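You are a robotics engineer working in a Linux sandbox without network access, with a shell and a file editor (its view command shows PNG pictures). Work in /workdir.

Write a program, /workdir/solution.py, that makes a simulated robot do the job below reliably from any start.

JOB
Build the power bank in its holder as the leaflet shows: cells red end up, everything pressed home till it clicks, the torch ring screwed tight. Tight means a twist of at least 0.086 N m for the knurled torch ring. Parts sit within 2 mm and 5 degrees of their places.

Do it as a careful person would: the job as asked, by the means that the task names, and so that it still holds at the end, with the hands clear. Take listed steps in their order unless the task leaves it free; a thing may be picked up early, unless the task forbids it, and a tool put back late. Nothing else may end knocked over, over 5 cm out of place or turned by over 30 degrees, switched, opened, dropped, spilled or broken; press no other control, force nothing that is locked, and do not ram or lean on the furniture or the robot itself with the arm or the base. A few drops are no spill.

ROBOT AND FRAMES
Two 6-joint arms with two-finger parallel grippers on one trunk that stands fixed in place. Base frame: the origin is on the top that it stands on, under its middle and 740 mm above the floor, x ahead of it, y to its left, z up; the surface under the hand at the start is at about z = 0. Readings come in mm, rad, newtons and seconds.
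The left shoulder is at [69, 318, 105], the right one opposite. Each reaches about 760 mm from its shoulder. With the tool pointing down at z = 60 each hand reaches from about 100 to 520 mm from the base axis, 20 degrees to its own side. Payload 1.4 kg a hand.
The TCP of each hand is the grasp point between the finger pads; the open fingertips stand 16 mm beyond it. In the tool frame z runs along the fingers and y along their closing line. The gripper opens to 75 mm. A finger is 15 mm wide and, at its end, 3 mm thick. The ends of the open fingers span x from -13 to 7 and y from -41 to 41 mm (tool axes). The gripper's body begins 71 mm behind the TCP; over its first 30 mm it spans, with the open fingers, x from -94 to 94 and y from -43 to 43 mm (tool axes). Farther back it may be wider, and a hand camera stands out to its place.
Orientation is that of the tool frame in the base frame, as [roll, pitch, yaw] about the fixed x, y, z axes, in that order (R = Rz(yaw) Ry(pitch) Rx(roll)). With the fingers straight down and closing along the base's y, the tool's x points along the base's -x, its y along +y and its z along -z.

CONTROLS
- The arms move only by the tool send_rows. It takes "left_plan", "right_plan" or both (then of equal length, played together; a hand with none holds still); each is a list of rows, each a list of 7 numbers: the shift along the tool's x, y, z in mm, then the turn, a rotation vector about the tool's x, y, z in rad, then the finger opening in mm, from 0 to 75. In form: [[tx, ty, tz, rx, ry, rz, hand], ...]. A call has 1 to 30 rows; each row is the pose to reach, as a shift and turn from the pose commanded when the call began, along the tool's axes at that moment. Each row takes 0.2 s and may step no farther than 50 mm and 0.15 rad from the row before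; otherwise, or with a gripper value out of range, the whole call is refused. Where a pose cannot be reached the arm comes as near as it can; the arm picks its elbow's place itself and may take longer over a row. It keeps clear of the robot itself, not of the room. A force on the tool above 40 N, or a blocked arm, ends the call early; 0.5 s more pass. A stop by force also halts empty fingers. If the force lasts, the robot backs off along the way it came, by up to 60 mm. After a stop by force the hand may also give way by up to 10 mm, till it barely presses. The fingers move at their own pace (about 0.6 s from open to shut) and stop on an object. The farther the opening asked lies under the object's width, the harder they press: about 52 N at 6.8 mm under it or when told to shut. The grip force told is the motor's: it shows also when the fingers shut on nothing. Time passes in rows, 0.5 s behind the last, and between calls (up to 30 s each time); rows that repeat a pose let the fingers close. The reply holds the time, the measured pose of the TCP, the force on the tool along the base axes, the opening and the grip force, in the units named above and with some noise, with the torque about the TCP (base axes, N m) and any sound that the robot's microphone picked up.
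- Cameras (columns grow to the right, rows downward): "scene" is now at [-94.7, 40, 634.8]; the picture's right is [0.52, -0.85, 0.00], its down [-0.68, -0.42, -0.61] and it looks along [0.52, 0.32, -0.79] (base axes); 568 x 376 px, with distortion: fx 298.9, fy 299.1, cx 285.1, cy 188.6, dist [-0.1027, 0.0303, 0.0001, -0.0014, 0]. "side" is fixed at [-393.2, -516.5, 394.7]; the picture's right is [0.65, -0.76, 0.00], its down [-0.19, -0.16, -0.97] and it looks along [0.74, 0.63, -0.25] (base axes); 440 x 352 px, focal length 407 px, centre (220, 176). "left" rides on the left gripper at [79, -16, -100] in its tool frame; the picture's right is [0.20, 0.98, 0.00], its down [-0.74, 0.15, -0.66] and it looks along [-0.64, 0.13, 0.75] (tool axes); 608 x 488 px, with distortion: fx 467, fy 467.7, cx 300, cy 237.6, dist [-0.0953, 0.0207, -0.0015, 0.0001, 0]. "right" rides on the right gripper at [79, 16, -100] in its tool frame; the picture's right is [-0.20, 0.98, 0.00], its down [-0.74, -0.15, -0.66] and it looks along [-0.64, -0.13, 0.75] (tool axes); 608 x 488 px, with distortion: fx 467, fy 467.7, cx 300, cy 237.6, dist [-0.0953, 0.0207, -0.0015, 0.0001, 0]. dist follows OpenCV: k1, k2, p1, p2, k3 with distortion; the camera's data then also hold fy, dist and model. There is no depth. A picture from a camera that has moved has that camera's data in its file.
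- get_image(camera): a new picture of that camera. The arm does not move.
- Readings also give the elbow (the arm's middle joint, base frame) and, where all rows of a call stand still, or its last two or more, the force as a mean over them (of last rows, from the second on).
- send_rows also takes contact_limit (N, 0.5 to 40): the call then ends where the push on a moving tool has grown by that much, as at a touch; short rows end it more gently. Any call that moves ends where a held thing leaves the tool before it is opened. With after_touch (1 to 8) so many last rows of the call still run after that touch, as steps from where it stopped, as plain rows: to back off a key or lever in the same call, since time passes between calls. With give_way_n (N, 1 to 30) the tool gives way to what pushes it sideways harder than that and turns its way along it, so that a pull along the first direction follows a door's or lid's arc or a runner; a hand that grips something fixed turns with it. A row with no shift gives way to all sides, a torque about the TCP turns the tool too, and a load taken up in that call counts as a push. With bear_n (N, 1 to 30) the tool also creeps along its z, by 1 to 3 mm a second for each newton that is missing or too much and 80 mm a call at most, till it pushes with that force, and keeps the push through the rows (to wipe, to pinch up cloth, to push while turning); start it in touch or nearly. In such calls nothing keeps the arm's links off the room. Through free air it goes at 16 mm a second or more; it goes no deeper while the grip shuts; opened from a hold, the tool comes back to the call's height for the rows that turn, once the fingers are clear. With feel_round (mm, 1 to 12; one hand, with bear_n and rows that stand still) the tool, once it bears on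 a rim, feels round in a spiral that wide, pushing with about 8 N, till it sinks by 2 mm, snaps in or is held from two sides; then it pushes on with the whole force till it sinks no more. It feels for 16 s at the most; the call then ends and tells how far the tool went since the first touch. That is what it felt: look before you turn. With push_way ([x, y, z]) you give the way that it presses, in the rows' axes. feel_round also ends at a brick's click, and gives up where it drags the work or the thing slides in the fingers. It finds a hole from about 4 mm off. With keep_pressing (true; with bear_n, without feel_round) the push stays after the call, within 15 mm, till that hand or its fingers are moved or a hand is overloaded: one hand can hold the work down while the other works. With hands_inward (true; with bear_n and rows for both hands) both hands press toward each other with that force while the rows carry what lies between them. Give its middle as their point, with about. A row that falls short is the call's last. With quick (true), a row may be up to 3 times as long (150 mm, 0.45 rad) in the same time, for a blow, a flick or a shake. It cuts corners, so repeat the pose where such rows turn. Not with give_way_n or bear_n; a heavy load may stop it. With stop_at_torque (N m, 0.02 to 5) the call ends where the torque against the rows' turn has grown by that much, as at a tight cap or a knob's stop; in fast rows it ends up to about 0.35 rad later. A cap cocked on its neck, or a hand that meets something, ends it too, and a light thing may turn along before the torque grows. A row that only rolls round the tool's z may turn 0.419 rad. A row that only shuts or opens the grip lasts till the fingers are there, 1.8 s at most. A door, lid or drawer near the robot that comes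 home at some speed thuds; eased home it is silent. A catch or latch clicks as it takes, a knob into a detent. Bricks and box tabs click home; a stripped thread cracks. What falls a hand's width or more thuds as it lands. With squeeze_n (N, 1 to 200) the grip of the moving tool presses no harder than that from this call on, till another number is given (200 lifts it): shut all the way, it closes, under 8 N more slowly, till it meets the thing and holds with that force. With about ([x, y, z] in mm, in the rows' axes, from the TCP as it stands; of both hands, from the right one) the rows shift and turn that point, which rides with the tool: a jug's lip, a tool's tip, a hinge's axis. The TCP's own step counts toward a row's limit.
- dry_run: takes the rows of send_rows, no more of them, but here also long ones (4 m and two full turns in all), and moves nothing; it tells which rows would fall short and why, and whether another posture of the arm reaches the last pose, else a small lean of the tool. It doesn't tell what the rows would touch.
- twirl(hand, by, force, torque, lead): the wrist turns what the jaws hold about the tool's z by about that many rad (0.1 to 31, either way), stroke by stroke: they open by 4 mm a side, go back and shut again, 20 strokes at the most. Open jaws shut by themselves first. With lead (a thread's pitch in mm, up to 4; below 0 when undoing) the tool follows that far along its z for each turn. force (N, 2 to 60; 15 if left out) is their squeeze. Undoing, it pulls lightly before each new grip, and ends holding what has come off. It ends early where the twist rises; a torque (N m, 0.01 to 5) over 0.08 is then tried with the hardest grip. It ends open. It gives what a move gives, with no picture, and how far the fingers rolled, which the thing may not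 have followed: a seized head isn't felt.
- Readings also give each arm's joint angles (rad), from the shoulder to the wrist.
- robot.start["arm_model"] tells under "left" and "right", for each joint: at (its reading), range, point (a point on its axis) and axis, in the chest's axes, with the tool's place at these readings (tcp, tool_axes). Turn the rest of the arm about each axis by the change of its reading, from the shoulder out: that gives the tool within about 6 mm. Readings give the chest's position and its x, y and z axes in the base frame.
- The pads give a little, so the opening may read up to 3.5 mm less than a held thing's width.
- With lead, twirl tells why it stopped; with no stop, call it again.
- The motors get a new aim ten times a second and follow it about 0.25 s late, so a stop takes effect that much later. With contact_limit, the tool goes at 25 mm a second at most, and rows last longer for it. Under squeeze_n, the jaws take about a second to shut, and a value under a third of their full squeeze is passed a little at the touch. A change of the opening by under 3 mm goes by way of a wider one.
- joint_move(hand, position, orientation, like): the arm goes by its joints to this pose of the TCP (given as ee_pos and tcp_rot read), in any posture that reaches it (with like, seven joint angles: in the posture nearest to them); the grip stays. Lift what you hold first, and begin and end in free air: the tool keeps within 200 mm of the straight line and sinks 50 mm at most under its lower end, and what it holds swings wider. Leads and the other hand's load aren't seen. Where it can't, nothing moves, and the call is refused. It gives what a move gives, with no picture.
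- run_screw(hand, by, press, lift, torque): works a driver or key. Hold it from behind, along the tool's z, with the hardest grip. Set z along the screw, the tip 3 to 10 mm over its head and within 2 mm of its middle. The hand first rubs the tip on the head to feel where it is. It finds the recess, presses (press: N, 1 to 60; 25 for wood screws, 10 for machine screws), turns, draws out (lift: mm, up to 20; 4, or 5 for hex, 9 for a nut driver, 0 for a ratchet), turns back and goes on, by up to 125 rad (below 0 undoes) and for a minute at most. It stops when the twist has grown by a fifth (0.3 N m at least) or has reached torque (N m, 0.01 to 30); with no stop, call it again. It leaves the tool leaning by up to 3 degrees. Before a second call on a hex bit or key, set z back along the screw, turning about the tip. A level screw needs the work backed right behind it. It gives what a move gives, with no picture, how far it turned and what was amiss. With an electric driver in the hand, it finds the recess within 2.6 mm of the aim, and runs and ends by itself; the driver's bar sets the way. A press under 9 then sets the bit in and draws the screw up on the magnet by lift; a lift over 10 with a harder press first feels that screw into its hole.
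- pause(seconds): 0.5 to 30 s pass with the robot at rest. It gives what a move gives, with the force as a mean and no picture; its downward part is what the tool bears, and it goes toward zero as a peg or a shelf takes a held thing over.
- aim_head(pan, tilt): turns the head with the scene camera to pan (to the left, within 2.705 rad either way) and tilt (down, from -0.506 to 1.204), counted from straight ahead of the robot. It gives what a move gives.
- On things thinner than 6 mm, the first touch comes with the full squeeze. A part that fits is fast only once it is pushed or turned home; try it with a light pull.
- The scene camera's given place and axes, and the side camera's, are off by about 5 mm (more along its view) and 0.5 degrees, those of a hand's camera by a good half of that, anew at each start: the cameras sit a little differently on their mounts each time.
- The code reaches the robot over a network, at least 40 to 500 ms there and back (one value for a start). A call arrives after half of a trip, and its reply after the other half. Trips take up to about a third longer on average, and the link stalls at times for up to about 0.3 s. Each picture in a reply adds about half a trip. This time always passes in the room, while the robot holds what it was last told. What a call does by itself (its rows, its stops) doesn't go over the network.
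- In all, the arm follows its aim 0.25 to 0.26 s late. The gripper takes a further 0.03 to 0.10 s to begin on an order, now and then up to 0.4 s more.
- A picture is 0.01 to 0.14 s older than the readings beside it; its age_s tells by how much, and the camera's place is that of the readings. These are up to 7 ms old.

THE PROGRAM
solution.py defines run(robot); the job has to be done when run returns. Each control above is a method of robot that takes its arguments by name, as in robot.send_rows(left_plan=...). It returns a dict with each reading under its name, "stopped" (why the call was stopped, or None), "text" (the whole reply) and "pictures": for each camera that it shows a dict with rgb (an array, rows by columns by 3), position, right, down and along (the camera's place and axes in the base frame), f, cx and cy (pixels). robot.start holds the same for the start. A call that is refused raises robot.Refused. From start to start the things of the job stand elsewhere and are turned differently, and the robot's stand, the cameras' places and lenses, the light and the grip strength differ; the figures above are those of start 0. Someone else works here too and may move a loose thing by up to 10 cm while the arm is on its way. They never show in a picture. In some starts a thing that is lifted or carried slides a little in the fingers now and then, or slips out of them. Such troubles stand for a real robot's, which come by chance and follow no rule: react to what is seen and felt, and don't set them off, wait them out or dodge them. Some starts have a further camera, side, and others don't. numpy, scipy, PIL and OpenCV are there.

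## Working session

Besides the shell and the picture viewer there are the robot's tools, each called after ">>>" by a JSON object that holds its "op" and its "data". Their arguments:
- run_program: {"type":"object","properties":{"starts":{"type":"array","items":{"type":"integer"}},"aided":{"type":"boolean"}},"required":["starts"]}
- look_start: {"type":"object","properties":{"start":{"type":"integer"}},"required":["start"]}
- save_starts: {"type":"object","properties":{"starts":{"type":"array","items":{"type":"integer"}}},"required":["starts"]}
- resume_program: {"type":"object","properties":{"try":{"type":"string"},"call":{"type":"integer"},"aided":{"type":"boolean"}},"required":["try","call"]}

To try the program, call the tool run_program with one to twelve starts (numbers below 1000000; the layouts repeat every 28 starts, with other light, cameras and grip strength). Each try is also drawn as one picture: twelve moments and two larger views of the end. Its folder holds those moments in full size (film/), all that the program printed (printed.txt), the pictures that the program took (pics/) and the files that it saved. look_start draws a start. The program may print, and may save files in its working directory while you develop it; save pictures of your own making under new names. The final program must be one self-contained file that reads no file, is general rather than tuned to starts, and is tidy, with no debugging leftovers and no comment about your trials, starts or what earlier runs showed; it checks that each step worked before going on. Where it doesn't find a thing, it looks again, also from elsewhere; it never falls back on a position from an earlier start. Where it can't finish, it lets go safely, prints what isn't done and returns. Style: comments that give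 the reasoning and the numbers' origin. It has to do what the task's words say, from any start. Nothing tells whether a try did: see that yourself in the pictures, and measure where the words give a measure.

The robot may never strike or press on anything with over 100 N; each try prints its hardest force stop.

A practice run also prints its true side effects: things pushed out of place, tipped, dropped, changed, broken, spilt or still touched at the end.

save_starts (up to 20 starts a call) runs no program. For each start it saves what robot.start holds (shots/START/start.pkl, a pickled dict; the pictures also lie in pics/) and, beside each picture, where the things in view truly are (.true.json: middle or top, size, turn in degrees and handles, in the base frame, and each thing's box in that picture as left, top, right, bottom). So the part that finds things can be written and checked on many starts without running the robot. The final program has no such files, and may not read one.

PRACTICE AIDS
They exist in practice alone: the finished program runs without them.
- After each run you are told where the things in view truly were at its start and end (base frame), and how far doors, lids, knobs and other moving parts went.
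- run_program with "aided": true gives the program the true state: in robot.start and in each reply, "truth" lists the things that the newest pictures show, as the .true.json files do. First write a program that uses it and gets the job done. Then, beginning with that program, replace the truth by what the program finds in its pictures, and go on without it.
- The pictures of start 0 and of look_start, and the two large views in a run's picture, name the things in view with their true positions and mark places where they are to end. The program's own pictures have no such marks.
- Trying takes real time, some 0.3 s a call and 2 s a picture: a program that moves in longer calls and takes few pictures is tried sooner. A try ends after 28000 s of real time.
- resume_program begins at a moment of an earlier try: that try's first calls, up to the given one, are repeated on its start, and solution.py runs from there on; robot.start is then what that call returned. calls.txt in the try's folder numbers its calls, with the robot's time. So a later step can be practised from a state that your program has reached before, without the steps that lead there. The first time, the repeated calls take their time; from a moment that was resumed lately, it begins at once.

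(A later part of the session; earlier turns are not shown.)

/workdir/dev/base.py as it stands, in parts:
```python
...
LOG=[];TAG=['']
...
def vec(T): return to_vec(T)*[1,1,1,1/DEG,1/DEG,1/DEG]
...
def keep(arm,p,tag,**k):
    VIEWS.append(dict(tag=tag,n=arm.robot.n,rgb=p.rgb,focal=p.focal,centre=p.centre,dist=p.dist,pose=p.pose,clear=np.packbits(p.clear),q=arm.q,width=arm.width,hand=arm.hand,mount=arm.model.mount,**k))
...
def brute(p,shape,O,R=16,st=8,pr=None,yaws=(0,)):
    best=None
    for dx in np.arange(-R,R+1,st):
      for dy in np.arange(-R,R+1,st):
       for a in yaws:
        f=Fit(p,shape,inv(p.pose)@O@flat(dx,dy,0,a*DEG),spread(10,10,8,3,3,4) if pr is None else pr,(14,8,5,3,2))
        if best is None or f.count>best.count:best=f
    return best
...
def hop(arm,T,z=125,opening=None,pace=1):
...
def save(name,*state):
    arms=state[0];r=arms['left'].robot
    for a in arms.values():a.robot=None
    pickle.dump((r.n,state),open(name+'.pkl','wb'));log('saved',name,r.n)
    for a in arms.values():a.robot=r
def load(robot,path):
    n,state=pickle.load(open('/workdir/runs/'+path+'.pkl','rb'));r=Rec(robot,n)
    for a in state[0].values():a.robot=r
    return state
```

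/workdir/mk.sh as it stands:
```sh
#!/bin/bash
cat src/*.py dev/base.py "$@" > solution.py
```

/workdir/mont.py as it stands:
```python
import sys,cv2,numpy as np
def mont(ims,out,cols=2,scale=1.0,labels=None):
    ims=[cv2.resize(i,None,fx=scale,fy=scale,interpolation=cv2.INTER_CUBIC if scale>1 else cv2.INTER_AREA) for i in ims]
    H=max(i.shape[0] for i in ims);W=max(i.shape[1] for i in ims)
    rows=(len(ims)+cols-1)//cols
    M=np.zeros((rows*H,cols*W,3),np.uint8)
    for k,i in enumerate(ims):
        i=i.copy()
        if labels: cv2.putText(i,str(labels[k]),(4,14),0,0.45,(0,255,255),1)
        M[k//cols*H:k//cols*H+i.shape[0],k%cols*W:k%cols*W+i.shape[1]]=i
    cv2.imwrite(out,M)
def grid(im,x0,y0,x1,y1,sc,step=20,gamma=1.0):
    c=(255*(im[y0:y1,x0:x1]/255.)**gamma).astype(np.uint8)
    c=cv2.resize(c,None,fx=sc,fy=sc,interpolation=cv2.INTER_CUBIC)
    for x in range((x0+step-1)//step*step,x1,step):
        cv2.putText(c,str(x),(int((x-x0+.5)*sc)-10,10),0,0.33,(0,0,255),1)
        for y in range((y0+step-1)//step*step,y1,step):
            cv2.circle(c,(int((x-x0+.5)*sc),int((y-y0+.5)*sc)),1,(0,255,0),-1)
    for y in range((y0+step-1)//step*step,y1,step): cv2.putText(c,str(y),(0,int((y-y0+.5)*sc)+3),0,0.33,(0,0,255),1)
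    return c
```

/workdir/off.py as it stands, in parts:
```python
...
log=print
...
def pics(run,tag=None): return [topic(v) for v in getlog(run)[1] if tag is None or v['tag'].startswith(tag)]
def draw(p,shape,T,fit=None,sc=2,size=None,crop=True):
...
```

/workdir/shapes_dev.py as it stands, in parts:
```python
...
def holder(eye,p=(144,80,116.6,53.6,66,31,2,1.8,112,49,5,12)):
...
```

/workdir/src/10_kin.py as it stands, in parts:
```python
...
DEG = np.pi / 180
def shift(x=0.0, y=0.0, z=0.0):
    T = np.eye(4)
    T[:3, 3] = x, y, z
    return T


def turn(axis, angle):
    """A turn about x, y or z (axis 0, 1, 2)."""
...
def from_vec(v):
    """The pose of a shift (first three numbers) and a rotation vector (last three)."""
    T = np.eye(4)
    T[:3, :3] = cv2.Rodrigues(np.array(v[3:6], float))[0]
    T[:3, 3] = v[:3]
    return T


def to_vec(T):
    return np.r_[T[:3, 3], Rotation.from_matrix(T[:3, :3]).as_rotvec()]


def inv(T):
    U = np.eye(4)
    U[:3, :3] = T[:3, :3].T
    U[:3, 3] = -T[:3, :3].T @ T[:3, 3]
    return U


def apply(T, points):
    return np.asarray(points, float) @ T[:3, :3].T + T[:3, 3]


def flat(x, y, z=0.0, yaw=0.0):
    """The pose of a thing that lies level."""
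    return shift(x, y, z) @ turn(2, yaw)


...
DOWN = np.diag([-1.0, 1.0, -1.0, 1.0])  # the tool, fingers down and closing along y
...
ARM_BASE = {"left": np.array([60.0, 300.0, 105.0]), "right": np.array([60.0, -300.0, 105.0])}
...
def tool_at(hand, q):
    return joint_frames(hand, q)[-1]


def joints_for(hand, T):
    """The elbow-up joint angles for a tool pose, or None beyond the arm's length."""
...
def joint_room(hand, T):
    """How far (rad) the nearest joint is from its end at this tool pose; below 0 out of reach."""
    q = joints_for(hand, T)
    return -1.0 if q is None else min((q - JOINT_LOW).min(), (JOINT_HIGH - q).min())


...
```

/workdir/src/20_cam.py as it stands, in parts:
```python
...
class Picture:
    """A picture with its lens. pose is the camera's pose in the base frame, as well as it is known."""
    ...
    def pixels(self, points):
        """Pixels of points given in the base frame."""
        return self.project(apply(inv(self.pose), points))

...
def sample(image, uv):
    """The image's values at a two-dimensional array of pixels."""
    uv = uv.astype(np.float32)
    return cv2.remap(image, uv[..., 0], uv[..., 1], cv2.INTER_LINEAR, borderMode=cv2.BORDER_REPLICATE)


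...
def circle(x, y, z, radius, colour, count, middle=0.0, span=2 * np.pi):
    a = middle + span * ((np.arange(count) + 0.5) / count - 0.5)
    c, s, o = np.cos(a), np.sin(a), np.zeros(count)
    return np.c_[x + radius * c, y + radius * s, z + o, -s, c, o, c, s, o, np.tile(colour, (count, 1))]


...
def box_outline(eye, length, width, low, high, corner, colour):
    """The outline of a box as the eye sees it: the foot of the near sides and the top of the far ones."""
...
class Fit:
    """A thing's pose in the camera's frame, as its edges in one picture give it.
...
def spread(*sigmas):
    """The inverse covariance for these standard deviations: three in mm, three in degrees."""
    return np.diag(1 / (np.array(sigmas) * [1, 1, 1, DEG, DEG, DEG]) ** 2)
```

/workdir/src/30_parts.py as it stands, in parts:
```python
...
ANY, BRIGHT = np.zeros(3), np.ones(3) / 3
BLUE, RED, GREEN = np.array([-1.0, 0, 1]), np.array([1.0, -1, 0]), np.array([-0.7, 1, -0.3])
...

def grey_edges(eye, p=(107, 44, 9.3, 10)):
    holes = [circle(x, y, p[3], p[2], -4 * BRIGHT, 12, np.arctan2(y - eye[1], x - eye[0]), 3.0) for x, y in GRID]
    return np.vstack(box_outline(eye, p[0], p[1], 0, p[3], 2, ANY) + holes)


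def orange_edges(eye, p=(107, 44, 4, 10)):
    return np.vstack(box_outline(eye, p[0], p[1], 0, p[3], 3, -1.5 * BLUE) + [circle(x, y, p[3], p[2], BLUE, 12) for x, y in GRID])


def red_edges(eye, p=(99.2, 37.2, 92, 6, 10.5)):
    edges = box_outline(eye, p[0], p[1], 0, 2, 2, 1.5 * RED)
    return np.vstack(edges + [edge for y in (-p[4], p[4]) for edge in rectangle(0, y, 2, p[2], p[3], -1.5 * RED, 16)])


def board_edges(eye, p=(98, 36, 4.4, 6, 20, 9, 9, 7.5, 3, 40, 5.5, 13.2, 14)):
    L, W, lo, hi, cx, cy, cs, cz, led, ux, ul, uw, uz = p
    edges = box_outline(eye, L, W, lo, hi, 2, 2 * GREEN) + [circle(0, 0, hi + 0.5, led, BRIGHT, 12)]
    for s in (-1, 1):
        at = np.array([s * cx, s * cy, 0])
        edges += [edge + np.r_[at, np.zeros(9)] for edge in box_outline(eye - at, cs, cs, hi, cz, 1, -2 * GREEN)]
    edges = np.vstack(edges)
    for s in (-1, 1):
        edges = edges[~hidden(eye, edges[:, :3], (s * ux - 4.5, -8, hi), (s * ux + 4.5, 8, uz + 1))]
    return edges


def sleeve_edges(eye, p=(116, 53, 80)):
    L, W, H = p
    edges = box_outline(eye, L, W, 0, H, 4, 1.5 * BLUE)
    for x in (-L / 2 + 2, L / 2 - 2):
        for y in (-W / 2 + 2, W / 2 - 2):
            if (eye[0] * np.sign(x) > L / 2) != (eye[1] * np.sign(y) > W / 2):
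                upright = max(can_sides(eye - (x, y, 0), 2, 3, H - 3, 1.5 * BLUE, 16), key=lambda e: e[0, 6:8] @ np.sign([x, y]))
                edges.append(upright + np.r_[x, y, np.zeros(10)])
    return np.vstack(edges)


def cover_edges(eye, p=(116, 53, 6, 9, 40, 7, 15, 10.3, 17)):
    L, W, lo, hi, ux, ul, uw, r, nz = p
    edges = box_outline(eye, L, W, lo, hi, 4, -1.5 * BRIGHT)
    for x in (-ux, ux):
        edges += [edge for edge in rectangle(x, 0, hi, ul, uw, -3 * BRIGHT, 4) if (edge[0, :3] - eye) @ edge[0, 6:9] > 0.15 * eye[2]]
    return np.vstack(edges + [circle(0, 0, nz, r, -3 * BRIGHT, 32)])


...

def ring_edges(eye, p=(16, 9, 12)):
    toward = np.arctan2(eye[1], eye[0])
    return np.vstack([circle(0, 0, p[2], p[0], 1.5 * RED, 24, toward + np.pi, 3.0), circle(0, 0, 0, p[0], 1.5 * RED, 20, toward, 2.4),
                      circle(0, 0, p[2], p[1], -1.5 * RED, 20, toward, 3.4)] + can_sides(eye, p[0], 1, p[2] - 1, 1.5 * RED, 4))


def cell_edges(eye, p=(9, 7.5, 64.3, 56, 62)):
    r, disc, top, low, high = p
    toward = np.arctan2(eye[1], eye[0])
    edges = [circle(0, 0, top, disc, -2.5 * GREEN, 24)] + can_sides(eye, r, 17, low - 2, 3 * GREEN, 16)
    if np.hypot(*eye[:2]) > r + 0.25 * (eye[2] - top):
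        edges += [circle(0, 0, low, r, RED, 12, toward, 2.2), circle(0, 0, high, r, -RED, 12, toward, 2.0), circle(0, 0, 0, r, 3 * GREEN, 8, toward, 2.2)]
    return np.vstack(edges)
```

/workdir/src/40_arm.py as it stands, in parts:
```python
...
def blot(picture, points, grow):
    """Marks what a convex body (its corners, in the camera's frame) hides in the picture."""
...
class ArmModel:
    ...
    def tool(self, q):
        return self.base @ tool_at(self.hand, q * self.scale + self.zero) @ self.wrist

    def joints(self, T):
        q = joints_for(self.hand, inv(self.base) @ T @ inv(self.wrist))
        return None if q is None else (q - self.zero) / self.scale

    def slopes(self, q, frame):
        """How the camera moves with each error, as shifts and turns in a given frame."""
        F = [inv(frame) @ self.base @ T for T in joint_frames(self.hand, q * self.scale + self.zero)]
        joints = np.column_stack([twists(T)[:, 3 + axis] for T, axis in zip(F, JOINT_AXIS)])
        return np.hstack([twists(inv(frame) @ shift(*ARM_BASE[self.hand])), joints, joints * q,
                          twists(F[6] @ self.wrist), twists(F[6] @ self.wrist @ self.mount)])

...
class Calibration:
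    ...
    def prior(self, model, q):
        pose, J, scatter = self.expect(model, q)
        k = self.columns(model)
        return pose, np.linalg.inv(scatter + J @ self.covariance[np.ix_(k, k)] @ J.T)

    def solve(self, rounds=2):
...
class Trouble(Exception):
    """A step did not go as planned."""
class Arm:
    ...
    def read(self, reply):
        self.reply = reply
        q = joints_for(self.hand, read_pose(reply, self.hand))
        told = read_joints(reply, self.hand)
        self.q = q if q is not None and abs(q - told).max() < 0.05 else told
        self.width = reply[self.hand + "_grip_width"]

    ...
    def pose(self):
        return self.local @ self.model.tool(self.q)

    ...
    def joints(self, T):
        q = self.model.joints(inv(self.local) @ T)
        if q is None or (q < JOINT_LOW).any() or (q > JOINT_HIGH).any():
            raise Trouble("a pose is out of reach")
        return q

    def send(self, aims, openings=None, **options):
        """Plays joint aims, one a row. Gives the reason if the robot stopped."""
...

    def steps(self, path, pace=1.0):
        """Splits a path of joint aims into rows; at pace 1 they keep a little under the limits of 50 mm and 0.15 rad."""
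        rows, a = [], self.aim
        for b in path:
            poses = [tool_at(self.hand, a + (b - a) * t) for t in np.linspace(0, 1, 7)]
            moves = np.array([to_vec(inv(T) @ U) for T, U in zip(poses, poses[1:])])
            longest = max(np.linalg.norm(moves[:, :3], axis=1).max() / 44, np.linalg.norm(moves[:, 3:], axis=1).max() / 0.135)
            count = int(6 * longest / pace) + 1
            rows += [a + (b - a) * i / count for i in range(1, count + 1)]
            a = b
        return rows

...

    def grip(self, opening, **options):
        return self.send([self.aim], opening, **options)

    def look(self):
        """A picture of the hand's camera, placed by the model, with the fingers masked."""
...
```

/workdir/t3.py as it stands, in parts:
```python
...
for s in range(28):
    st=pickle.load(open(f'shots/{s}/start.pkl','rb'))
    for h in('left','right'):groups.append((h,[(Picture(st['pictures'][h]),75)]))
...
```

View /workdir/v/a.png

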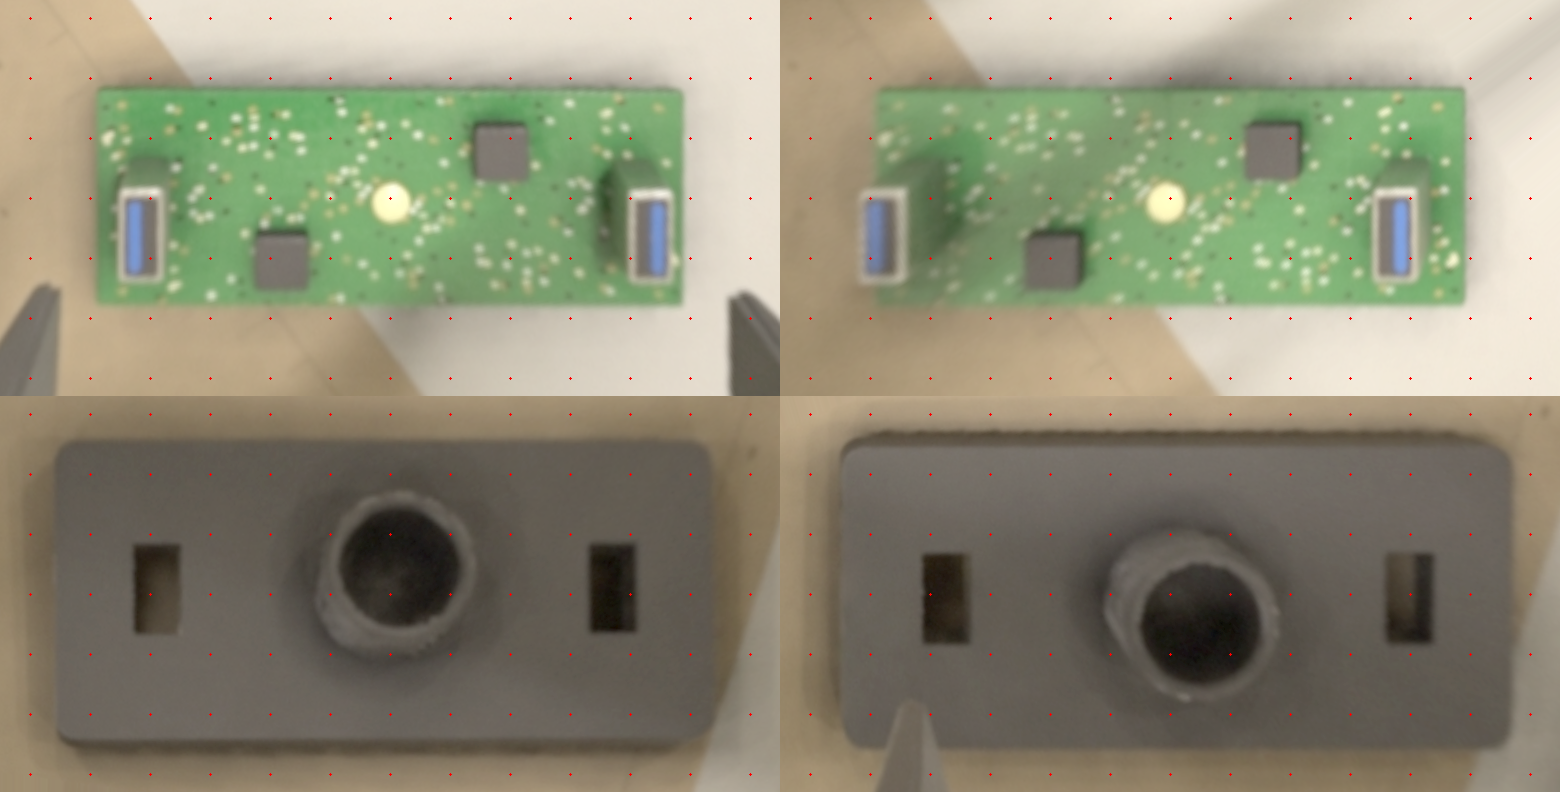

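```bash
cd /workdir && python3 - <<'E'
s=open('src/30_parts.py').read()
s=s.replace("p=(107, 44, 9.3, 10)","p=(106.8, 44, 9.3, 10)").replace("p=(107, 44, 4, 10)","p=(106.8, 43.8, 4, 10)").replace("p=(99.2, 37.2, 92, 6, 10.5)","p=(99.6, 37.55, 92.35, 6.3, 10.5)")
s=s.replace("p=(98, 36, 4.4, 6, 20, 9, 9, 7.5, 3, 40, 5.5, 13.2, 14)","p=(97.7, 35.7, 4.4, 6, 18, 9, 9, 7.5, 3.1, 40, 7, 14.5, 14)").replace("p=(116, 53, 80)","p=(114.7, 51.7, 80)")
s=s.replace("p=(116, 53, 6, 9, 40, 7, 15, 10.3, 17)","p=(114.7, 51.7, 6, 9, 39.8, 8, 15.5, 10.4, 17)").replace("lo, hi, 4, -1.5 * BRIGHT","lo, hi, 5, -BRIGHT").replace("p=(16, 9, 12)","p=(15.7, 8.8, 12)").replace("p=(9, 7.5, 64.3, 56, 62)","p=(9.1, 7.3, 64, 55.2, 63.1)")
s=s.replace("for edge in box_outline(eye - at, cs, cs, hi, cz, 1, -2 * GREEN)]","for edge in box_outline(eye - at, cs, cs, hi, cz, 1, -2 * GREEN)]\n        edges[-4:] = [edge[1::len(edge) // 4] for edge in edges[-4:]]")
open('src/30_parts.py','w').write(s)
s=open('src/40_arm.py').read()
a=s.index("    def steps(self");b=s.index("    def grip(self")
s=s[:a]+'''    def steps(self, a, path, pace=1.0):
        """Splits a path of joint angles into rows; at pace 1 they keep under the limits of 50 mm and 0.15 rad
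        by what the friction's lead may add."""
        rows = []
        for b in path:
            poses = [tool_at(self.hand, a + (b - a) * t) for t in np.linspace(0, 1, 7)]
            moves = np.array([to_vec(inv(T) @ U) for T, U in zip(poses, poses[1:])])
            longest = max(np.linalg.norm(moves[:, :3], axis=1).max() / 44, np.linalg.norm(moves[:, 3:], axis=1).max() / 0.135)
            count = int(6 * longest / pace) + 1
            rows += [a + (b - a) * i / count for i in range(1, count + 1)]
            a = b
        return rows

    def follow(self, path, pace=1.0, opening=None, **options):
        """Moves through a list of joint readings, each joint's aim leading it by what its friction takes."""
        rows = np.array(self.steps(self.q, path, pace))
        moves = np.diff(np.vstack([self.q, rows]), axis=0)
        leads = np.where(abs(moves) < 1e-4, self.rest, np.where(moves > 0, self.lead[1], self.lead[0]))
        aims = list(rows + leads)
        if abs(moves[-1]).max() > 0.03:  # ease out, lest the arm overshoot
            aims.insert(-1, aims[-1] - 0.25 * moves[-1])
        if len(aims) == 1:  # the robot ignores steps under a millimetre, so take a run-up within the friction
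            aims.insert(0, self.q + self.rest - 0.5 * (leads[0] - self.rest))
        aims = self.steps(self.aim, aims, 1.09) + [aims[-1]] * 3 + [rows[-1] + self.rest - 0.2 * (leads[-1] - self.rest)]
        stopped = self.send(aims, opening, **options)
        if stopped:
            raise Trouble("the arm was stopped: " + str(stopped))

    def learn_aim(self):
        """Rows count from the commanded pose, which is not told; a joint_move to where the tool is sets it."""
        T = tool_at(self.hand, self.q + self.rest)
        self.aim, self.aim_known = self.q + self.rest, True
        self.read(self.robot.joint_move(hand=self.hand, position=T[:3, 3].tolist(),
                                        orientation=Rotation.from_matrix(T[:3, :3]).as_euler("xyz").tolist(),
                                        like=list(self.reply[self.hand + "_joint angles"])))

    def straight(self, *poses, **options):
        """Moves along straight lines through these true poses."""
        path, T = [], self.pose
        for U in poses:
            v = to_vec(inv(T) @ U)
            count = int(np.linalg.norm(v[:3]) / 20) + 1
            path += [self.joints(T @ from_vec(v * i / count)) for i in range(1, count + 1)]
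            T = U
        self.follow(path, **options)

    def above(self, T, height):
        """The joints from which the shoulder alone lowers the tool by that height to the pose T."""
        return self.joints(T) - np.eye(6)[1] * height / (np.hypot(*(T[:2, 3] - ARM_BASE[self.hand][:2])) - 20)

    def need(self, point, goal):
        """What the shoulder and the wrist's joints must do to bring a frame that rides on the tool to goal (place and yaw),
        and how far off it lands (x, y, yaw) by the shoulder alone."""
        q, free, kept = self.q.copy(), [1, 3, 4, 5], [0, 1, 2, 5]
        for _ in range(3):
            at = self.model.tool(q) @ point
            J = self.model.slopes(q, at)[kept, 6:12]
            q[free] += np.linalg.solve(J[:, free], to_vec(inv(self.local @ at) @ goal)[kept])
        return q - self.q, (J[:, 3:] @ (q - self.q)[3:])[[0, 1, 3]]

    def nudge(self, need):
        """Moves some joints a little, while friction holds the others still, and learns from how far they went."""
        before = self.q
        self.follow([before + need], 0.12)
        way = (need > 0).astype(int), np.arange(6)
        log("nudge", need / DEG, (self.q - before) / DEG)
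        self.lead[way] += np.where(need, np.clip(0.5 * (before + need - self.q), -0.12 * DEG, 0.12 * DEG), 0)

    def line_up(self, point, goal, within=0.3, yaw_within=0.25 * DEG):
        """Trims the wrist till the shoulder alone would bring the point to its goal. Tells whether it had to move."""
        for tries in range(6):
            need, off = self.need(point, goal)
            if np.hypot(*off[:2]) < within and abs(off[2]) < yaw_within:
                break
            self.nudge(np.where(abs(need) > [9, 9, 9, within / 450, within / 320, 0.7 * yaw_within], need, 0))
        log("lined", tries, off * [1, 1, 57.3])
        return tries > 0

    def lower(self, point, goal, within=0.4):
        """Lowers the point to its goal's height by the shoulder alone, which keeps it on a known arc."""
        for _ in range(3):
            self.nudge(self.need(point, goal)[0] * np.eye(6)[1])
            if abs((self.pose @ point)[2, 3] - goal[2, 3]) < within:
                break

'''+s[b:]
open('src/40_arm.py','w').write(s)
E
cat > dev/ex.py <<'E'
TIP=16.6
def truth(robot,name):
    return [t for t in robot.start['truth'] if t['name']==name]
def last_truth(names):
    for l in LOG[::-1]:
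        if l[1]=='get_image': return [(t['name'][:6],t['centre'],t['yaw'],t['tilt']) for t in l[3].get('truth',[]) if t['name'].startswith(names) and abs(t['centre'][0]-320)<50 and abs(t['centre'][1]-330)<70]
def see(arm,sh,O,tag,R=0):
    p=arm.look();f=brute(p,sh,O,R,8,spread(8,8,4,1.5,1.5,3));keep(arm,p,tag,fit=f.pose);log('see',tag,round(f.share,2),vec(p.pose@f.pose));return p.pose@f.pose
def pick(arm,n,O,tipz,width,yaw=None,hover=12,sq=200,gx=0):
    sh=globals()[n+'_edges'];G=shift(gx,0,tipz+TIP)@DOWN
    def fix(O): return O if yaw is None else flat(*O[:3,3],yaw)
    if yaw is None: O=max((O,O@turn(2,np.pi)),key=lambda U:joint_room(arm.hand,U@G))
    O=fix(O)
    hop(arm,shift(z=45)@O@G@shift(15),opening=min(75,width+22));O=fix(see(arm,sh,O,n,8))
    arm.follow([arm.above(O@G,hover)],.5);O=fix(see(arm,sh,O,n))
    pt=shift(z=TIP);arm.line_up(pt,O@G@pt,.6,DEG);arm.lower(pt,O@G@pt)
    see(arm,sh,O,n);log('at',vec(inv(O@G)@arm.pose))
    arm.grip(0,squeeze_n=sq);log('width',arm.width,arm.reply['left_finger_force'])
    arm.straight(shift(z=40)@arm.pose,pace=.4)
    return inhand(arm,n,inv(G))
def inhand(arm,n,held,p=None):
    if p is None:p=arm.look()
    f=Fit(p,globals()[n+'_edges'],inv(arm.model.mount)@held,spread(3,1,3,2,3,1),(14,8,5,3,2));keep(arm,p,'held'+n,fit=f.pose)
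    new=arm.model.mount@f.pose;log('held',round(f.share,2),vec(inv(held)@new),'sd',np.sqrt(np.diag(np.linalg.inv(f.info+spread(3,1,3,2,3,1))))*[1,1,1,57,57,57],arm.width);return new
def box(L,W,H): return np.array([(x*L/2,y*W/2,z) for x in(-1,1) for y in(-1,1) for z in(0,H)])
def holderfix(arm,cal,p=None,held=None,size=None,stack=0):
    if p is None:p=arm.look()
    c=p.clear.copy()
    if held is not None: blot(p,apply(inv(arm.model.mount)@held,box(*size)),4)
    g,pr=cal.prior(arm.model,arm.q)
    if stack: blot(p,apply(g@shift(z=18),box(107,44,stack-18)),3)
    f=Fit(p,holder_edges,g,pr/4,(10,6,4,3,2));keep(arm,p,'holder',fit=f.pose);p.clear=c
    if f.share>.6 and f.count>25: cal.holder_views.append((arm.model,arm.q,f));cal.solve(1)
    arm.local=cal.holder@inv(arm.model.tool(arm.q)@arm.model.mount@f.pose);p.pose=arm.pose@arm.model.mount
    log('holder',round(f.share,2),f.count,vec(inv(g)@f.pose),'sd',np.sqrt(np.diag(np.linalg.inv(f.info+pr)))*[1,1,1,57,57,57]);return p
def hover(arm,cal,n,held,size,rel,h=6,stack=0,z=125,yw=.25):
    hop(arm,shift(z=20)@cal.holder@rel@inv(held),z)
    p=holderfix(arm,cal,None,held,size,stack);held=inhand(arm,n,held,p)
    arm.follow([arm.above(cal.holder@rel@inv(held),h)],.3)
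    for k in range(3):
        p=holderfix(arm,cal,None,held,size,stack);held=inhand(arm,n,held,p)
        if not arm.line_up(held,cal.holder@rel,.25+.1*k,yw*DEG):break
    return held
def check(arm,cal,n,rel,stack=0):
    p=holderfix(arm,cal,stack=stack);best=None
    for dz in(0,4,8):
        f=Fit(p,globals()[n+'_edges'],inv(p.pose)@cal.holder@rel@shift(z=dz),spread(2,2,6,5,5,2),(14,8,5,3,2))
        if best is None or f.count>best.count:best=f
    f=best;keep(arm,p,'check'+n,fit=f.pose);log('check',n,round(f.share,2),vec(inv(cal.holder)@p.pose@f.pose),last_truth(n if n!='cell' else 'lith'))
def state(arm,cal,pt,tag=''):
    r=arm.reply;log(tag,vec(inv(cal.holder)@arm.pose@pt),'lag',(arm.aim-arm.q)/DEG,'F',r.get('left_mean force',r['left_ft_force']),r['left_wrist_torque'],arm.width)
E
cat > dev/e2.py <<'E'
def main(robot):
    arms,cal=load(robot,'009_start0/s0');arm=arms['left']
    held=pick(arm,'blue',flat(378,539,12,-83*DEG),-2,44)
    held=hover(arm,cal,'blue',held,(107,44,2),shift(z=20.5))
    save('s1',arms,cal,held)
    arm.lower(held,cal.holder@shift(z=20.5));state(arm,cal,held)
    p=holderfix(arm,cal,None,held,(107,44,2));held=inhand(arm,'blue',held,p);state(arm,cal,held)
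    arm.grip(52);arm.straight(shift(z=45)@arm.pose@shift(20));check(arm,cal,'blue',shift(z=6))
    save('s2',arms,cal,held)
E
./mk.sh dev/ex.py dev/e2.py
cat > show.py <<'E'
from off import *
import sys
run=sys.argv[1];P=pics(run);sel=eval(sys.argv[2]);size=int(sys.argv[3]) if len(sys.argv)>3 else 500
ims=[];lab=[]
for i in sel:
    p=P[i];n=p.v['tag'].replace('held','').replace('check','');lab.append(f"{i%len(P)} {p.v['tag']} #{p.v['n']}")
    ims.append(draw(p,globals()[n+'_edges'],p.v['fit'],None,size=size,crop=False) if 'fit' in p.v else cv2.resize(p.rgb[::-1,::-1,::-1],None,fx=size/608,fy=size/608))
mont(ims,'v/a.png',min(3,len(ims)),1,lab)
E
```

```text
(no output)
```

>>> {"op": "resume_program", "data": {"try": "009_start0", "call": 13, "aided": true}}

```text
start 0: the program ran to its end; ended at 85 s after 38 calls; force stops 0; side effects: none; picture: runs/010_start0/film.png
truly, at the start (base frame, mm): blue contact plate middle [378.0, 539.0, 13.0], turned -83.0 degrees; red contact plate middle [451.0, 546.0, 13.0], turned -87.0 degrees; torch reflector middle [549.0, 168.0, 5.0], turned 77.0 degrees; grey cell spacer middle [184.0, 348.0, 5.0], turned -113.0 degrees; lithium cell middle [266.0, 230.0, 33.0], turned 7.0 degrees; lithium cell middle [261.0, 136.0, 37.0], turned -43.0 degrees; lithium cell middle [261.0, 96.0, 37.0], turned 4.0 degrees; lithium cell middle [261.0, 56.0, 37.0], turned 51.0 degrees; lithium cell middle [160.0, -40.0, 33.0], turned -10.0 degrees; lithium cell middle [404.0, 355.0, 33.0], turned 62.0 degrees; lithium cell middle [362.0, 174.0, 37.0], turned 68.0 degrees; lithium cell middle [373.0, 136.0, 37.0], turned 115.0 degrees; lithium cell middle [385.0, 97.0, 37.0], turned 162.0 degrees; lithium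 cell middle [396.0, 59.0, 37.0], turned -151.0 degrees; orange cell spacer middle [156.0, 134.0, 8.0], turned 58.0 degrees; power bank board middle [198.0, 473.0, 7.0], turned 143.0 degrees
truly, at the end (base frame, mm): blue contact plate middle [315.0, 330.0, 12.0], turned -90.0 degrees; red contact plate middle [451.0, 546.0, 13.0], turned -87.0 degrees; torch reflector middle [549.0, 168.0, 5.0], turned 77.0 degrees; grey cell spacer middle [184.0, 348.0, 5.0], turned -113.0 degrees; lithium cell middle [266.0, 230.0, 33.0], turned 7.0 degrees; lithium cell middle [261.0, 136.0, 37.0], turned -43.0 degrees; lithium cell middle [261.0, 96.0, 37.0], turned 4.0 degrees; lithium cell middle [261.0, 56.0, 37.0], turned 51.0 degrees; lithium cell middle [160.0, -40.0, 33.0], turned -10.0 degrees; lithium cell middle [404.0, 355.0, 33.0], turned 62.0 degrees; lithium cell middle [362.0, 174.0, 37.0], turned 68.0 degrees; lithium cell middle [373.0, 136.0, 37.0], turned 115.0 degrees; lithium cell middle [385.0, 97.0, 37.0], turned 162.0 degrees; lithium cell middle [396.0, 59.0, 37.0], turned -151.0 degrees; orange cell spacer middle [156.0, 134.0, 8.0], turned 58.0 degrees; power bank board middle [198.0, 473.0, 7.0], turned 143.0 degrees
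```

```bash
cd /workdir; cut -c1-170 runs/010_start0/log.txt; python3 show.py 010_start0 "[1,2,3,-4,-3,-1]"; sed -n '12,16p;$p' runs/010_start0/calls.txt
```

```text
see blue 1.0 [380.63 542.54  15.15  -0.09  -0.82  97.12]
see blue 1.0 [381.23 542.78  15.61   0.02  -1.02  97.15]
nudge [ 0.    0.    0.   -0.38 -0.32  0.  ] [ 0.12 -0.06  0.09 -0.39 -0.39 -0.1 ]
nudge [ 0.    0.    0.   -0.09 -0.21  0.  ] [-0.17  0.11 -0.05 -0.17  0.07  0.11]
nudge [0.   0.   0.   0.15 0.11 0.  ] [-0.07 -0.03  0.02 -0.02  0.05 -0.04]
nudge [0.   0.   0.   0.16 0.23 0.  ] [ 0.17  0.02 -0.05  0.16  0.02 -0.  ]
nudge [ 0.    0.    0.    0.   -0.18  0.  ] [-0.07  0.01  0.05 -0.06 -0.   -0.11]
lined 5 [ 0.19 -0.11 -0.31]
nudge [ 0.    1.85  0.    0.   -0.    0.  ] [ 0.    1.23  0.37 -0.15  0.    0.05]
nudge [ 0.    0.38  0.   -0.   -0.    0.  ] [ 0.05 -0.05  0.25 -0.12 -0.02  0.  ]
nudge [ 0.    0.28  0.   -0.   -0.    0.  ] [-0.01  0.17  0.24 -0.29  0.02  0.07]
see blue 1.0 [381.03 542.45  15.12   0.08  -0.98  97.11]
at [0.29 1.41 0.34 0.57 0.05 0.15]
width 42.4 52.4
held 1.0 [ 0.01  0.01 -0.04  1.21 -0.06  0.16] sd [0.06 0.03 0.11 0.19 0.09 0.04] 42.4
holder 0.97 34 [ 0.01  0.25  0.15  0.13 -0.07 -0.01] sd [0.85 0.04 0.16 0.16 0.17 0.09]
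held 0.99 [-0.04 -0.    0.07  0.05  0.04 -0.  ] sd [0.07 0.03 0.11 0.19 0.09 0.04] 42.4
holder 1.0 53 [-0.31  0.07 -0.15  0.11 -0.1  -0.17] sd [0.24 0.04 0.11 0.14 0.13 0.07]
held 0.95 [-0.17 -0.02  0.29  0.26  0.17  0.07] sd [0.07 0.03 0.12 0.19 0.09 0.04] 42.4
nudge [ 0.    0.    0.   -0.22  0.08 -0.3 ] [ 0.1  -0.03  0.07 -0.49  0.17 -0.27]
nudge [ 0.    0.    0.    0.19 -0.24  0.  ] [ 0.05  0.04 -0.01  0.13 -0.14  0.01]
nudge [ 0.    0.    0.    0.07 -0.18 -0.18] [ 0.1   0.05 -0.06  0.07 -0.23 -0.26]
nudge [ 0.    0.    0.    0.04 -0.09  0.  ] [-0.02 -0.05  0.05  0.17 -0.01  0.13]
nudge [ 0.    0.    0.   -0.18 -0.06  0.  ] [ 0.09 -0.01  0.07 -0.33 -0.08 -0.08]
nudge [ 0.    0.    0.    0.07 -0.11  0.  ] [ 0.1   0.02  0.    0.01 -0.11 -0.09]
lined 5 [-0.44  0.31 -0.14]
holder 0.96 51 [ 1.29  0.2  -0.33  0.1  -0.24  0.11] sd [0.24 0.04 0.11 0.13 0.12 0.07]
held 0.93 [ 0.21  0.08 -0.36  0.01 -0.19 -0.08] sd [0.08 0.03 0.13 0.2  0.1  0.04] 42.4
nudge [0.   0.   0.   0.07 0.29 0.18] [-0.17  0.04 -0.03  0.1   0.45  0.21]
lined 1 [0.25 0.03 0.13]
holder 0.98 53 [-0.34 -0.07 -0.06  0.08 -0.1  -0.16] sd [0.23 0.04 0.11 0.12 0.12 0.07]
held 0.95 [-0.04 -0.04  0.09 -0.05  0.1   0.01] sd [0.08 0.03 0.12 0.19 0.1  0.04] 42.4
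nudge [ 0.    0.    0.    0.   -0.32  0.  ] [ 0.15 -0.08  0.22  0.03 -0.43  0.09]
nudge [ 0.    0.    0.   -0.29 -0.11 -0.35] [ 0.   -0.03  0.2  -0.56 -0.06 -0.39]
lined 2 [-0.24  0.2   0.04]
saved s1 44
nudge [ 0.    0.41  0.    0.   -0.    0.  ] [ 0.11  0.19 -0.04  0.01 -0.14 -0.05]
nudge [ 0.    0.29  0.    0.   -0.   -0.  ] [-0.07  0.4  -0.03 -0.16  0.07  0.23]
nudge [ 0.  -0.1  0.   0.  -0.  -0. ] [ 0.09  0.05 -0.   -0.01 -0.11 -0.09]
 [ 0.52 -1.17 19.94 -0.95  0.47  0.18] lag [-0.09  0.17  0.    0.23  0.02  0.1 ] F [-1.1, -1.7, 0.4] [0.07, -0.05, 0.02] 42.4
holder 0.98 49 [ 0.7   0.28 -0.16  0.09 -0.06  0.13] sd [0.23 0.04 0.11 0.12 0.11 0.07]
held 0.9 [ 0.04  0.04 -0.06  0.15 -0.03 -0.05] sd [0.09 0.03 0.15 0.2  0.11 0.05] 42.4
 [-0.48 -1.45 20.   -0.84  0.42 -0.14] lag [-0.09  0.17  0.    0.23  0.02  0.1 ] F [-1.1, -1.7, 0.4] [0.07, -0.05, 0.02] 42.4
holder 1.0 127 [-0.17  0.19  0.18 -0.04  0.07  0.01] sd [0.08 0.03 0.12 0.1  0.08 0.04]
check blue 0.88 [ 0.69  0.46 10.49 -0.37 -0.41  0.23] [('blue c', [315.0, 330.0, 12.0], -90.0, 0)]
saved s2 51
12 21.8 s send_rows
13 22.1 s get_image
14 25.9 s send_rows
15 26.1 s get_image
16 28.5 s send_rows
51 84.3 s get_image
```

View /workdir/v/a.png

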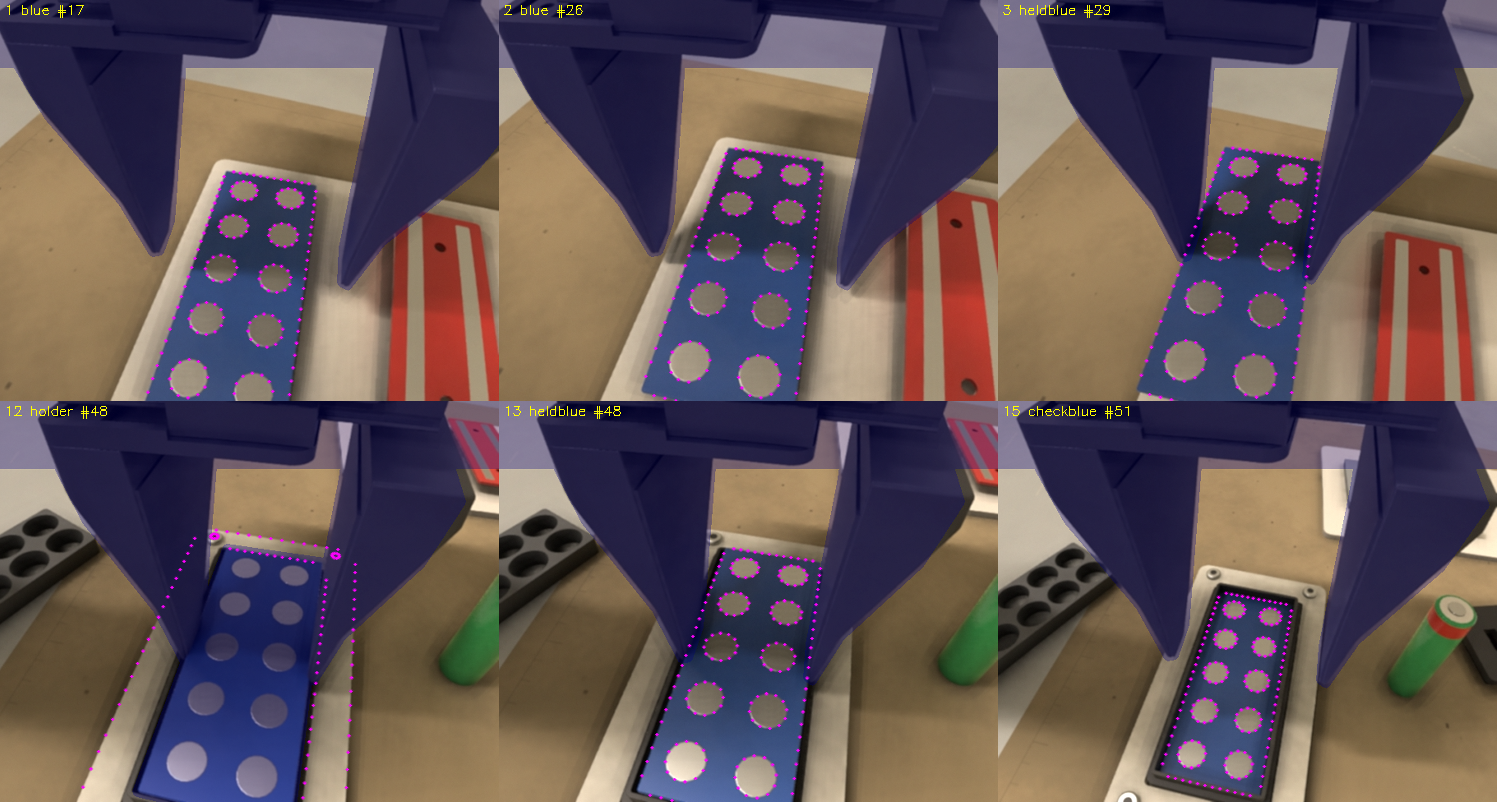

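```bash
cd /workdir && python3 - <<'E'
s=open('src/40_arm.py').read()
old=s[s.index("        leads = np.where(abs(moves)"):s.index("        stopped = self.send(aims, opening, **options)")]
new='''        leads = np.where(abs(moves) < 1e-4, self.rest, np.where(moves > 0, self.lead[1], self.lead[0]))
        aims = list(rows + leads)
        if abs(moves[-1]).max() > 0.03:  # ease out, lest the arm overshoot
            aims.insert(-1, aims[-1] - 0.25 * moves[-1])
        if len(aims) == 1:  # the robot ignores steps under a millimetre, so take a run-up within the friction
            aims.insert(0, self.q + self.rest - 0.5 * (leads[0] - self.rest))
        aims += [aims[-1]] * 3 + [rows[-1] + self.rest - 0.2 * (leads[-1] - self.rest)]
        aims = self.steps(self.aim, np.where((abs(moves) < 1e-4).all(0), self.aim, aims), 1.09)
'''
s=s.replace(old,new)
open('src/40_arm.py','w').write(s)
E
cat > dev/e2.py <<'E'
def main(robot):
    arms,cal,held=load(robot,'010_start0/s2');arm=arms['left'];pt=shift(z=TIP)
    arm.straight(cal.holder@shift(z=13+3+TIP)@DOWN,pace=.3,opening=0);holderfix(arm,cal);state(arm,cal,pt)
    T=tool_at('left',arm.aim)
    for d in (3,6,9,12,16,20,25,30,36,25,12,6,0):
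        s=arm.send([joints_for('left',shift(z=-d)@T)]*3);state(arm,cal,pt,d)
        if s: break
    arm.straight(shift(z=45)@arm.pose@shift(20),opening=75);check(arm,cal,'blue',shift(z=6))
    save('s3',arms,cal,held)
E
./mk.sh dev/ex.py dev/e2.py
```

```text
(no output)
```

>>> {"op": "resume_program", "data": {"try": "010_start0", "call": 51, "aided": true}}

```text
start 0: the program ran to its end; ended at 108 s after 17 calls; force stops 0; side effects: none; picture: runs/011_start0/film.png
truly, at the start (base frame, mm): blue contact plate middle [378.0, 539.0, 13.0], turned -83.0 degrees; red contact plate middle [451.0, 546.0, 13.0], turned -87.0 degrees; torch reflector middle [549.0, 168.0, 5.0], turned 77.0 degrees; grey cell spacer middle [184.0, 348.0, 5.0], turned -113.0 degrees; lithium cell middle [266.0, 230.0, 33.0], turned 7.0 degrees; lithium cell middle [261.0, 136.0, 37.0], turned -43.0 degrees; lithium cell middle [261.0, 96.0, 37.0], turned 4.0 degrees; lithium cell middle [261.0, 56.0, 37.0], turned 51.0 degrees; lithium cell middle [160.0, -40.0, 33.0], turned -10.0 degrees; lithium cell middle [404.0, 355.0, 33.0], turned 62.0 degrees; lithium cell middle [362.0, 174.0, 37.0], turned 68.0 degrees; lithium cell middle [373.0, 136.0, 37.0], turned 115.0 degrees; lithium cell middle [385.0, 97.0, 37.0], turned 162.0 degrees; lithium cell middle [396.0, 59.0, 37.0], turned -151.0 degrees; orange cell spacer middle [156.0, 134.0, 8.0], turned 58.0 degrees; power bank board middle [198.0, 473.0, 7.0], turned 143.0 degrees
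truly, at the end (base frame, mm): blue contact plate middle [315.0, 330.0, 12.0], turned -90.0 degrees; red contact plate middle [451.0, 546.0, 13.0], turned -87.0 degrees; torch reflector middle [549.0, 168.0, 5.0], turned 77.0 degrees; grey cell spacer middle [184.0, 348.0, 5.0], turned -113.0 degrees; lithium cell middle [266.0, 230.0, 33.0], turned 7.0 degrees; lithium cell middle [261.0, 136.0, 37.0], turned -43.0 degrees; lithium cell middle [261.0, 96.0, 37.0], turned 4.0 degrees; lithium cell middle [261.0, 56.0, 37.0], turned 51.0 degrees; lithium cell middle [160.0, -40.0, 33.0], turned -10.0 degrees; lithium cell middle [404.0, 355.0, 33.0], turned 62.0 degrees; lithium cell middle [362.0, 174.0, 37.0], turned 68.0 degrees; lithium cell middle [373.0, 136.0, 37.0], turned 115.0 degrees; lithium cell middle [385.0, 97.0, 37.0], turned 162.0 degrees; lithium cell middle [396.0, 59.0, 37.0], turned -151.0 degrees; orange cell spacer middle [156.0, 134.0, 8.0], turned 58.0 degrees; power bank board middle [198.0, 473.0, 7.0], turned 143.0 degrees
```

```bash
cd /workdir; cut -c1-190 runs/011_start0/log.txt; grep -h "out of reach" runs/009_start0/log.txt | cut -c1-400 | head -4
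```

```text
holder 1.0 69 [0.62 0.03 0.21 0.1  0.03 0.11] sd [0.2  0.03 0.09 0.11 0.09 0.04]
 [  -1.32    4.74   13.67    0.   -179.71   -1.23] lag [-0.22 -0.16 -0.59 -0.05 -0.23  0.16] F [2.2, 0.1, -0.6] [0.04, 0.1, 0.04] 0.0
3 [  -1.13    3.12   13.47   -0.25 -179.78   -0.61] lag [-0.18  0.11 -0.17 -0.34 -0.19  0.29] F [1.03, 0.71, 0.66] [0.01, 0.09, -0.03] 0.0
6 [  -1.21    1.05   12.28   -0.22 -179.97    0.22] lag [-0.02  0.4   0.   -0.25 -0.23  0.11] F [0.85, 0.75, 1.55] [-0.04, 0.07, 0.03] 0.0
9 [  -0.93    1.05   12.18   -0.22 -179.92    0.21] lag [-0.12  0.63  0.46 -0.95 -0.17  0.21] F [1.02, 1.1, 4.23] [0.03, 0.15, -0.01] 0.0
12 [  -1.23    1.05   12.08   -0.22 -179.92    0.22] lag [-0.06  0.94  0.85 -1.65 -0.17  0.14] F [0.12, 1.54, 6.33] [0.05, 0.13, 0.0] 0.0
16 [  -1.23    1.05   11.78   -0.22 -179.92    0.22] lag [-0.06  1.31  1.38 -2.55 -0.17  0.14] F [0.98, 1.84, 10.51] [0.07, 0.21, 0.03] 0.0
20 [  -1.13    1.05   11.78   -0.22 -179.92    0.22] lag [-0.08  1.72  1.94 -3.52 -0.17  0.17] F [1.15, 2.02, 14.09] [0.1, 0.22, 0.02] 0.0
25 [  -0.91    1.14   11.56   -0.22 -179.69    0.31] lag [-0.29  2.23  2.56 -4.66  0.06  0.38] F [1.54, 2.12, 17.43] [0.18, 0.23, 0.01] 0.0
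30 [  -0.97    1.12   11.25   -0.22 -179.52    0.49] lag [-0.41  2.81  3.09 -5.71  0.26  0.5 ] F [0.38, 3.58, 21.85] [0.11, 0.26, 0.04] 0.0
36 [  -0.91    1.05   10.73   -0.21 -179.41    0.94] lag [-0.54  3.69  3.53 -6.78  0.44  0.62] F [-0.98, 3.76, 24.9] [0.2, 0.31, 0.01] 0.0
25 [  -0.9     1.05   11.22   -0.21 -179.41    0.94] lag [-0.54  2.45  2.19 -4.2   0.44  0.62] F [-0.49, 2.56, 16.16] [0.17, 0.16, -0.02] 0.0
12 [  -1.2     1.15   12.12   -0.21 -179.41    0.94] lag [-0.49  1.21  0.48 -1.25  0.44  0.57] F [-2.89, 2.43, 4.97] [-0.02, -0.09, -0.05] 0.0
6 [  -1.29    1.25   12.52   -0.21 -179.41    0.94] lag [-0.48  0.7  -0.37  0.11  0.44  0.55] F [-2.71, 0.62, 0.39] [0.0, -0.14, -0.03] 0.0
0 [  -1.79    2.71   14.41   -0.42 -179.28    0.12] lag [-0.44  0.12 -0.78  0.56  0.42  0.65] F [-1.88, 0.76, -2.65] [-0.04, -0.08, -0.05] 0.0
holder 1.0 149 [ 0.49  0.3   0.09 -0.03 -0.08  0.12] sd [0.07 0.03 0.11 0.09 0.07 0.04]
check blue 0.87 [-0.31 -0.24 10.87 -0.39 -0.16 -0.16] [('blue c', [315.0, 330.0, 12.0], -90.0, 0)]
saved s3 68
   # 61 send_rows {'left hand out of reach, approached as far as the arm can': "row 12 (row 12: the arm would meet the robot's body; short by 13.0 mm and 0.0 rad)", "left joints allow a turn about the tool's z of": [1.396, -0.175]}
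grey (70, 15, 0, 200) the arm was stopped: left hand out of reach, approached as far as the arm can
   # 62 send_rows {'left hand out of reach, approached as far as the arm can': "row 13 (row 13: the arm would meet the robot's body; short by 14.0 mm and 0.0 rad)", "left joints allow a turn about the tool's z of": [0.0, -0.873]}
grey (0, 5, 0, 190) the arm was stopped: left hand out of reach, approached as far as the arm can
```

```bash
cd /workdir && cat > top.py <<'E'
from off import *
import sys
ims=[]
for s in map(int,sys.argv[1:]):
    st=pickle.load(open(f'shots/{s}/start.pkl','rb'));p=Picture(st['pictures']['scene'])
    y,x=np.meshgrid(np.arange(800,-300,-1.),np.arange(700,-50,-1.))
    im=sample(p.rgb,p.pixels(np.stack([x,y,0*x+8],-1)))[:,:,::-1].copy();im=(255*(im/255.)**.7).astype(np.uint8)
    for a in range(0,700,100):
        for b in range(-200,800,100): cv2.circle(im,(800-b,700-a),2,(0,255,255),-1);cv2.putText(im,f'{a},{b}',(800-b,700-a),0,.3,(0,255,255))
    ims.append(im)
mont(ims,'v/a.png',1)
E
python3 top.py 2
```

```text
(no output)
```

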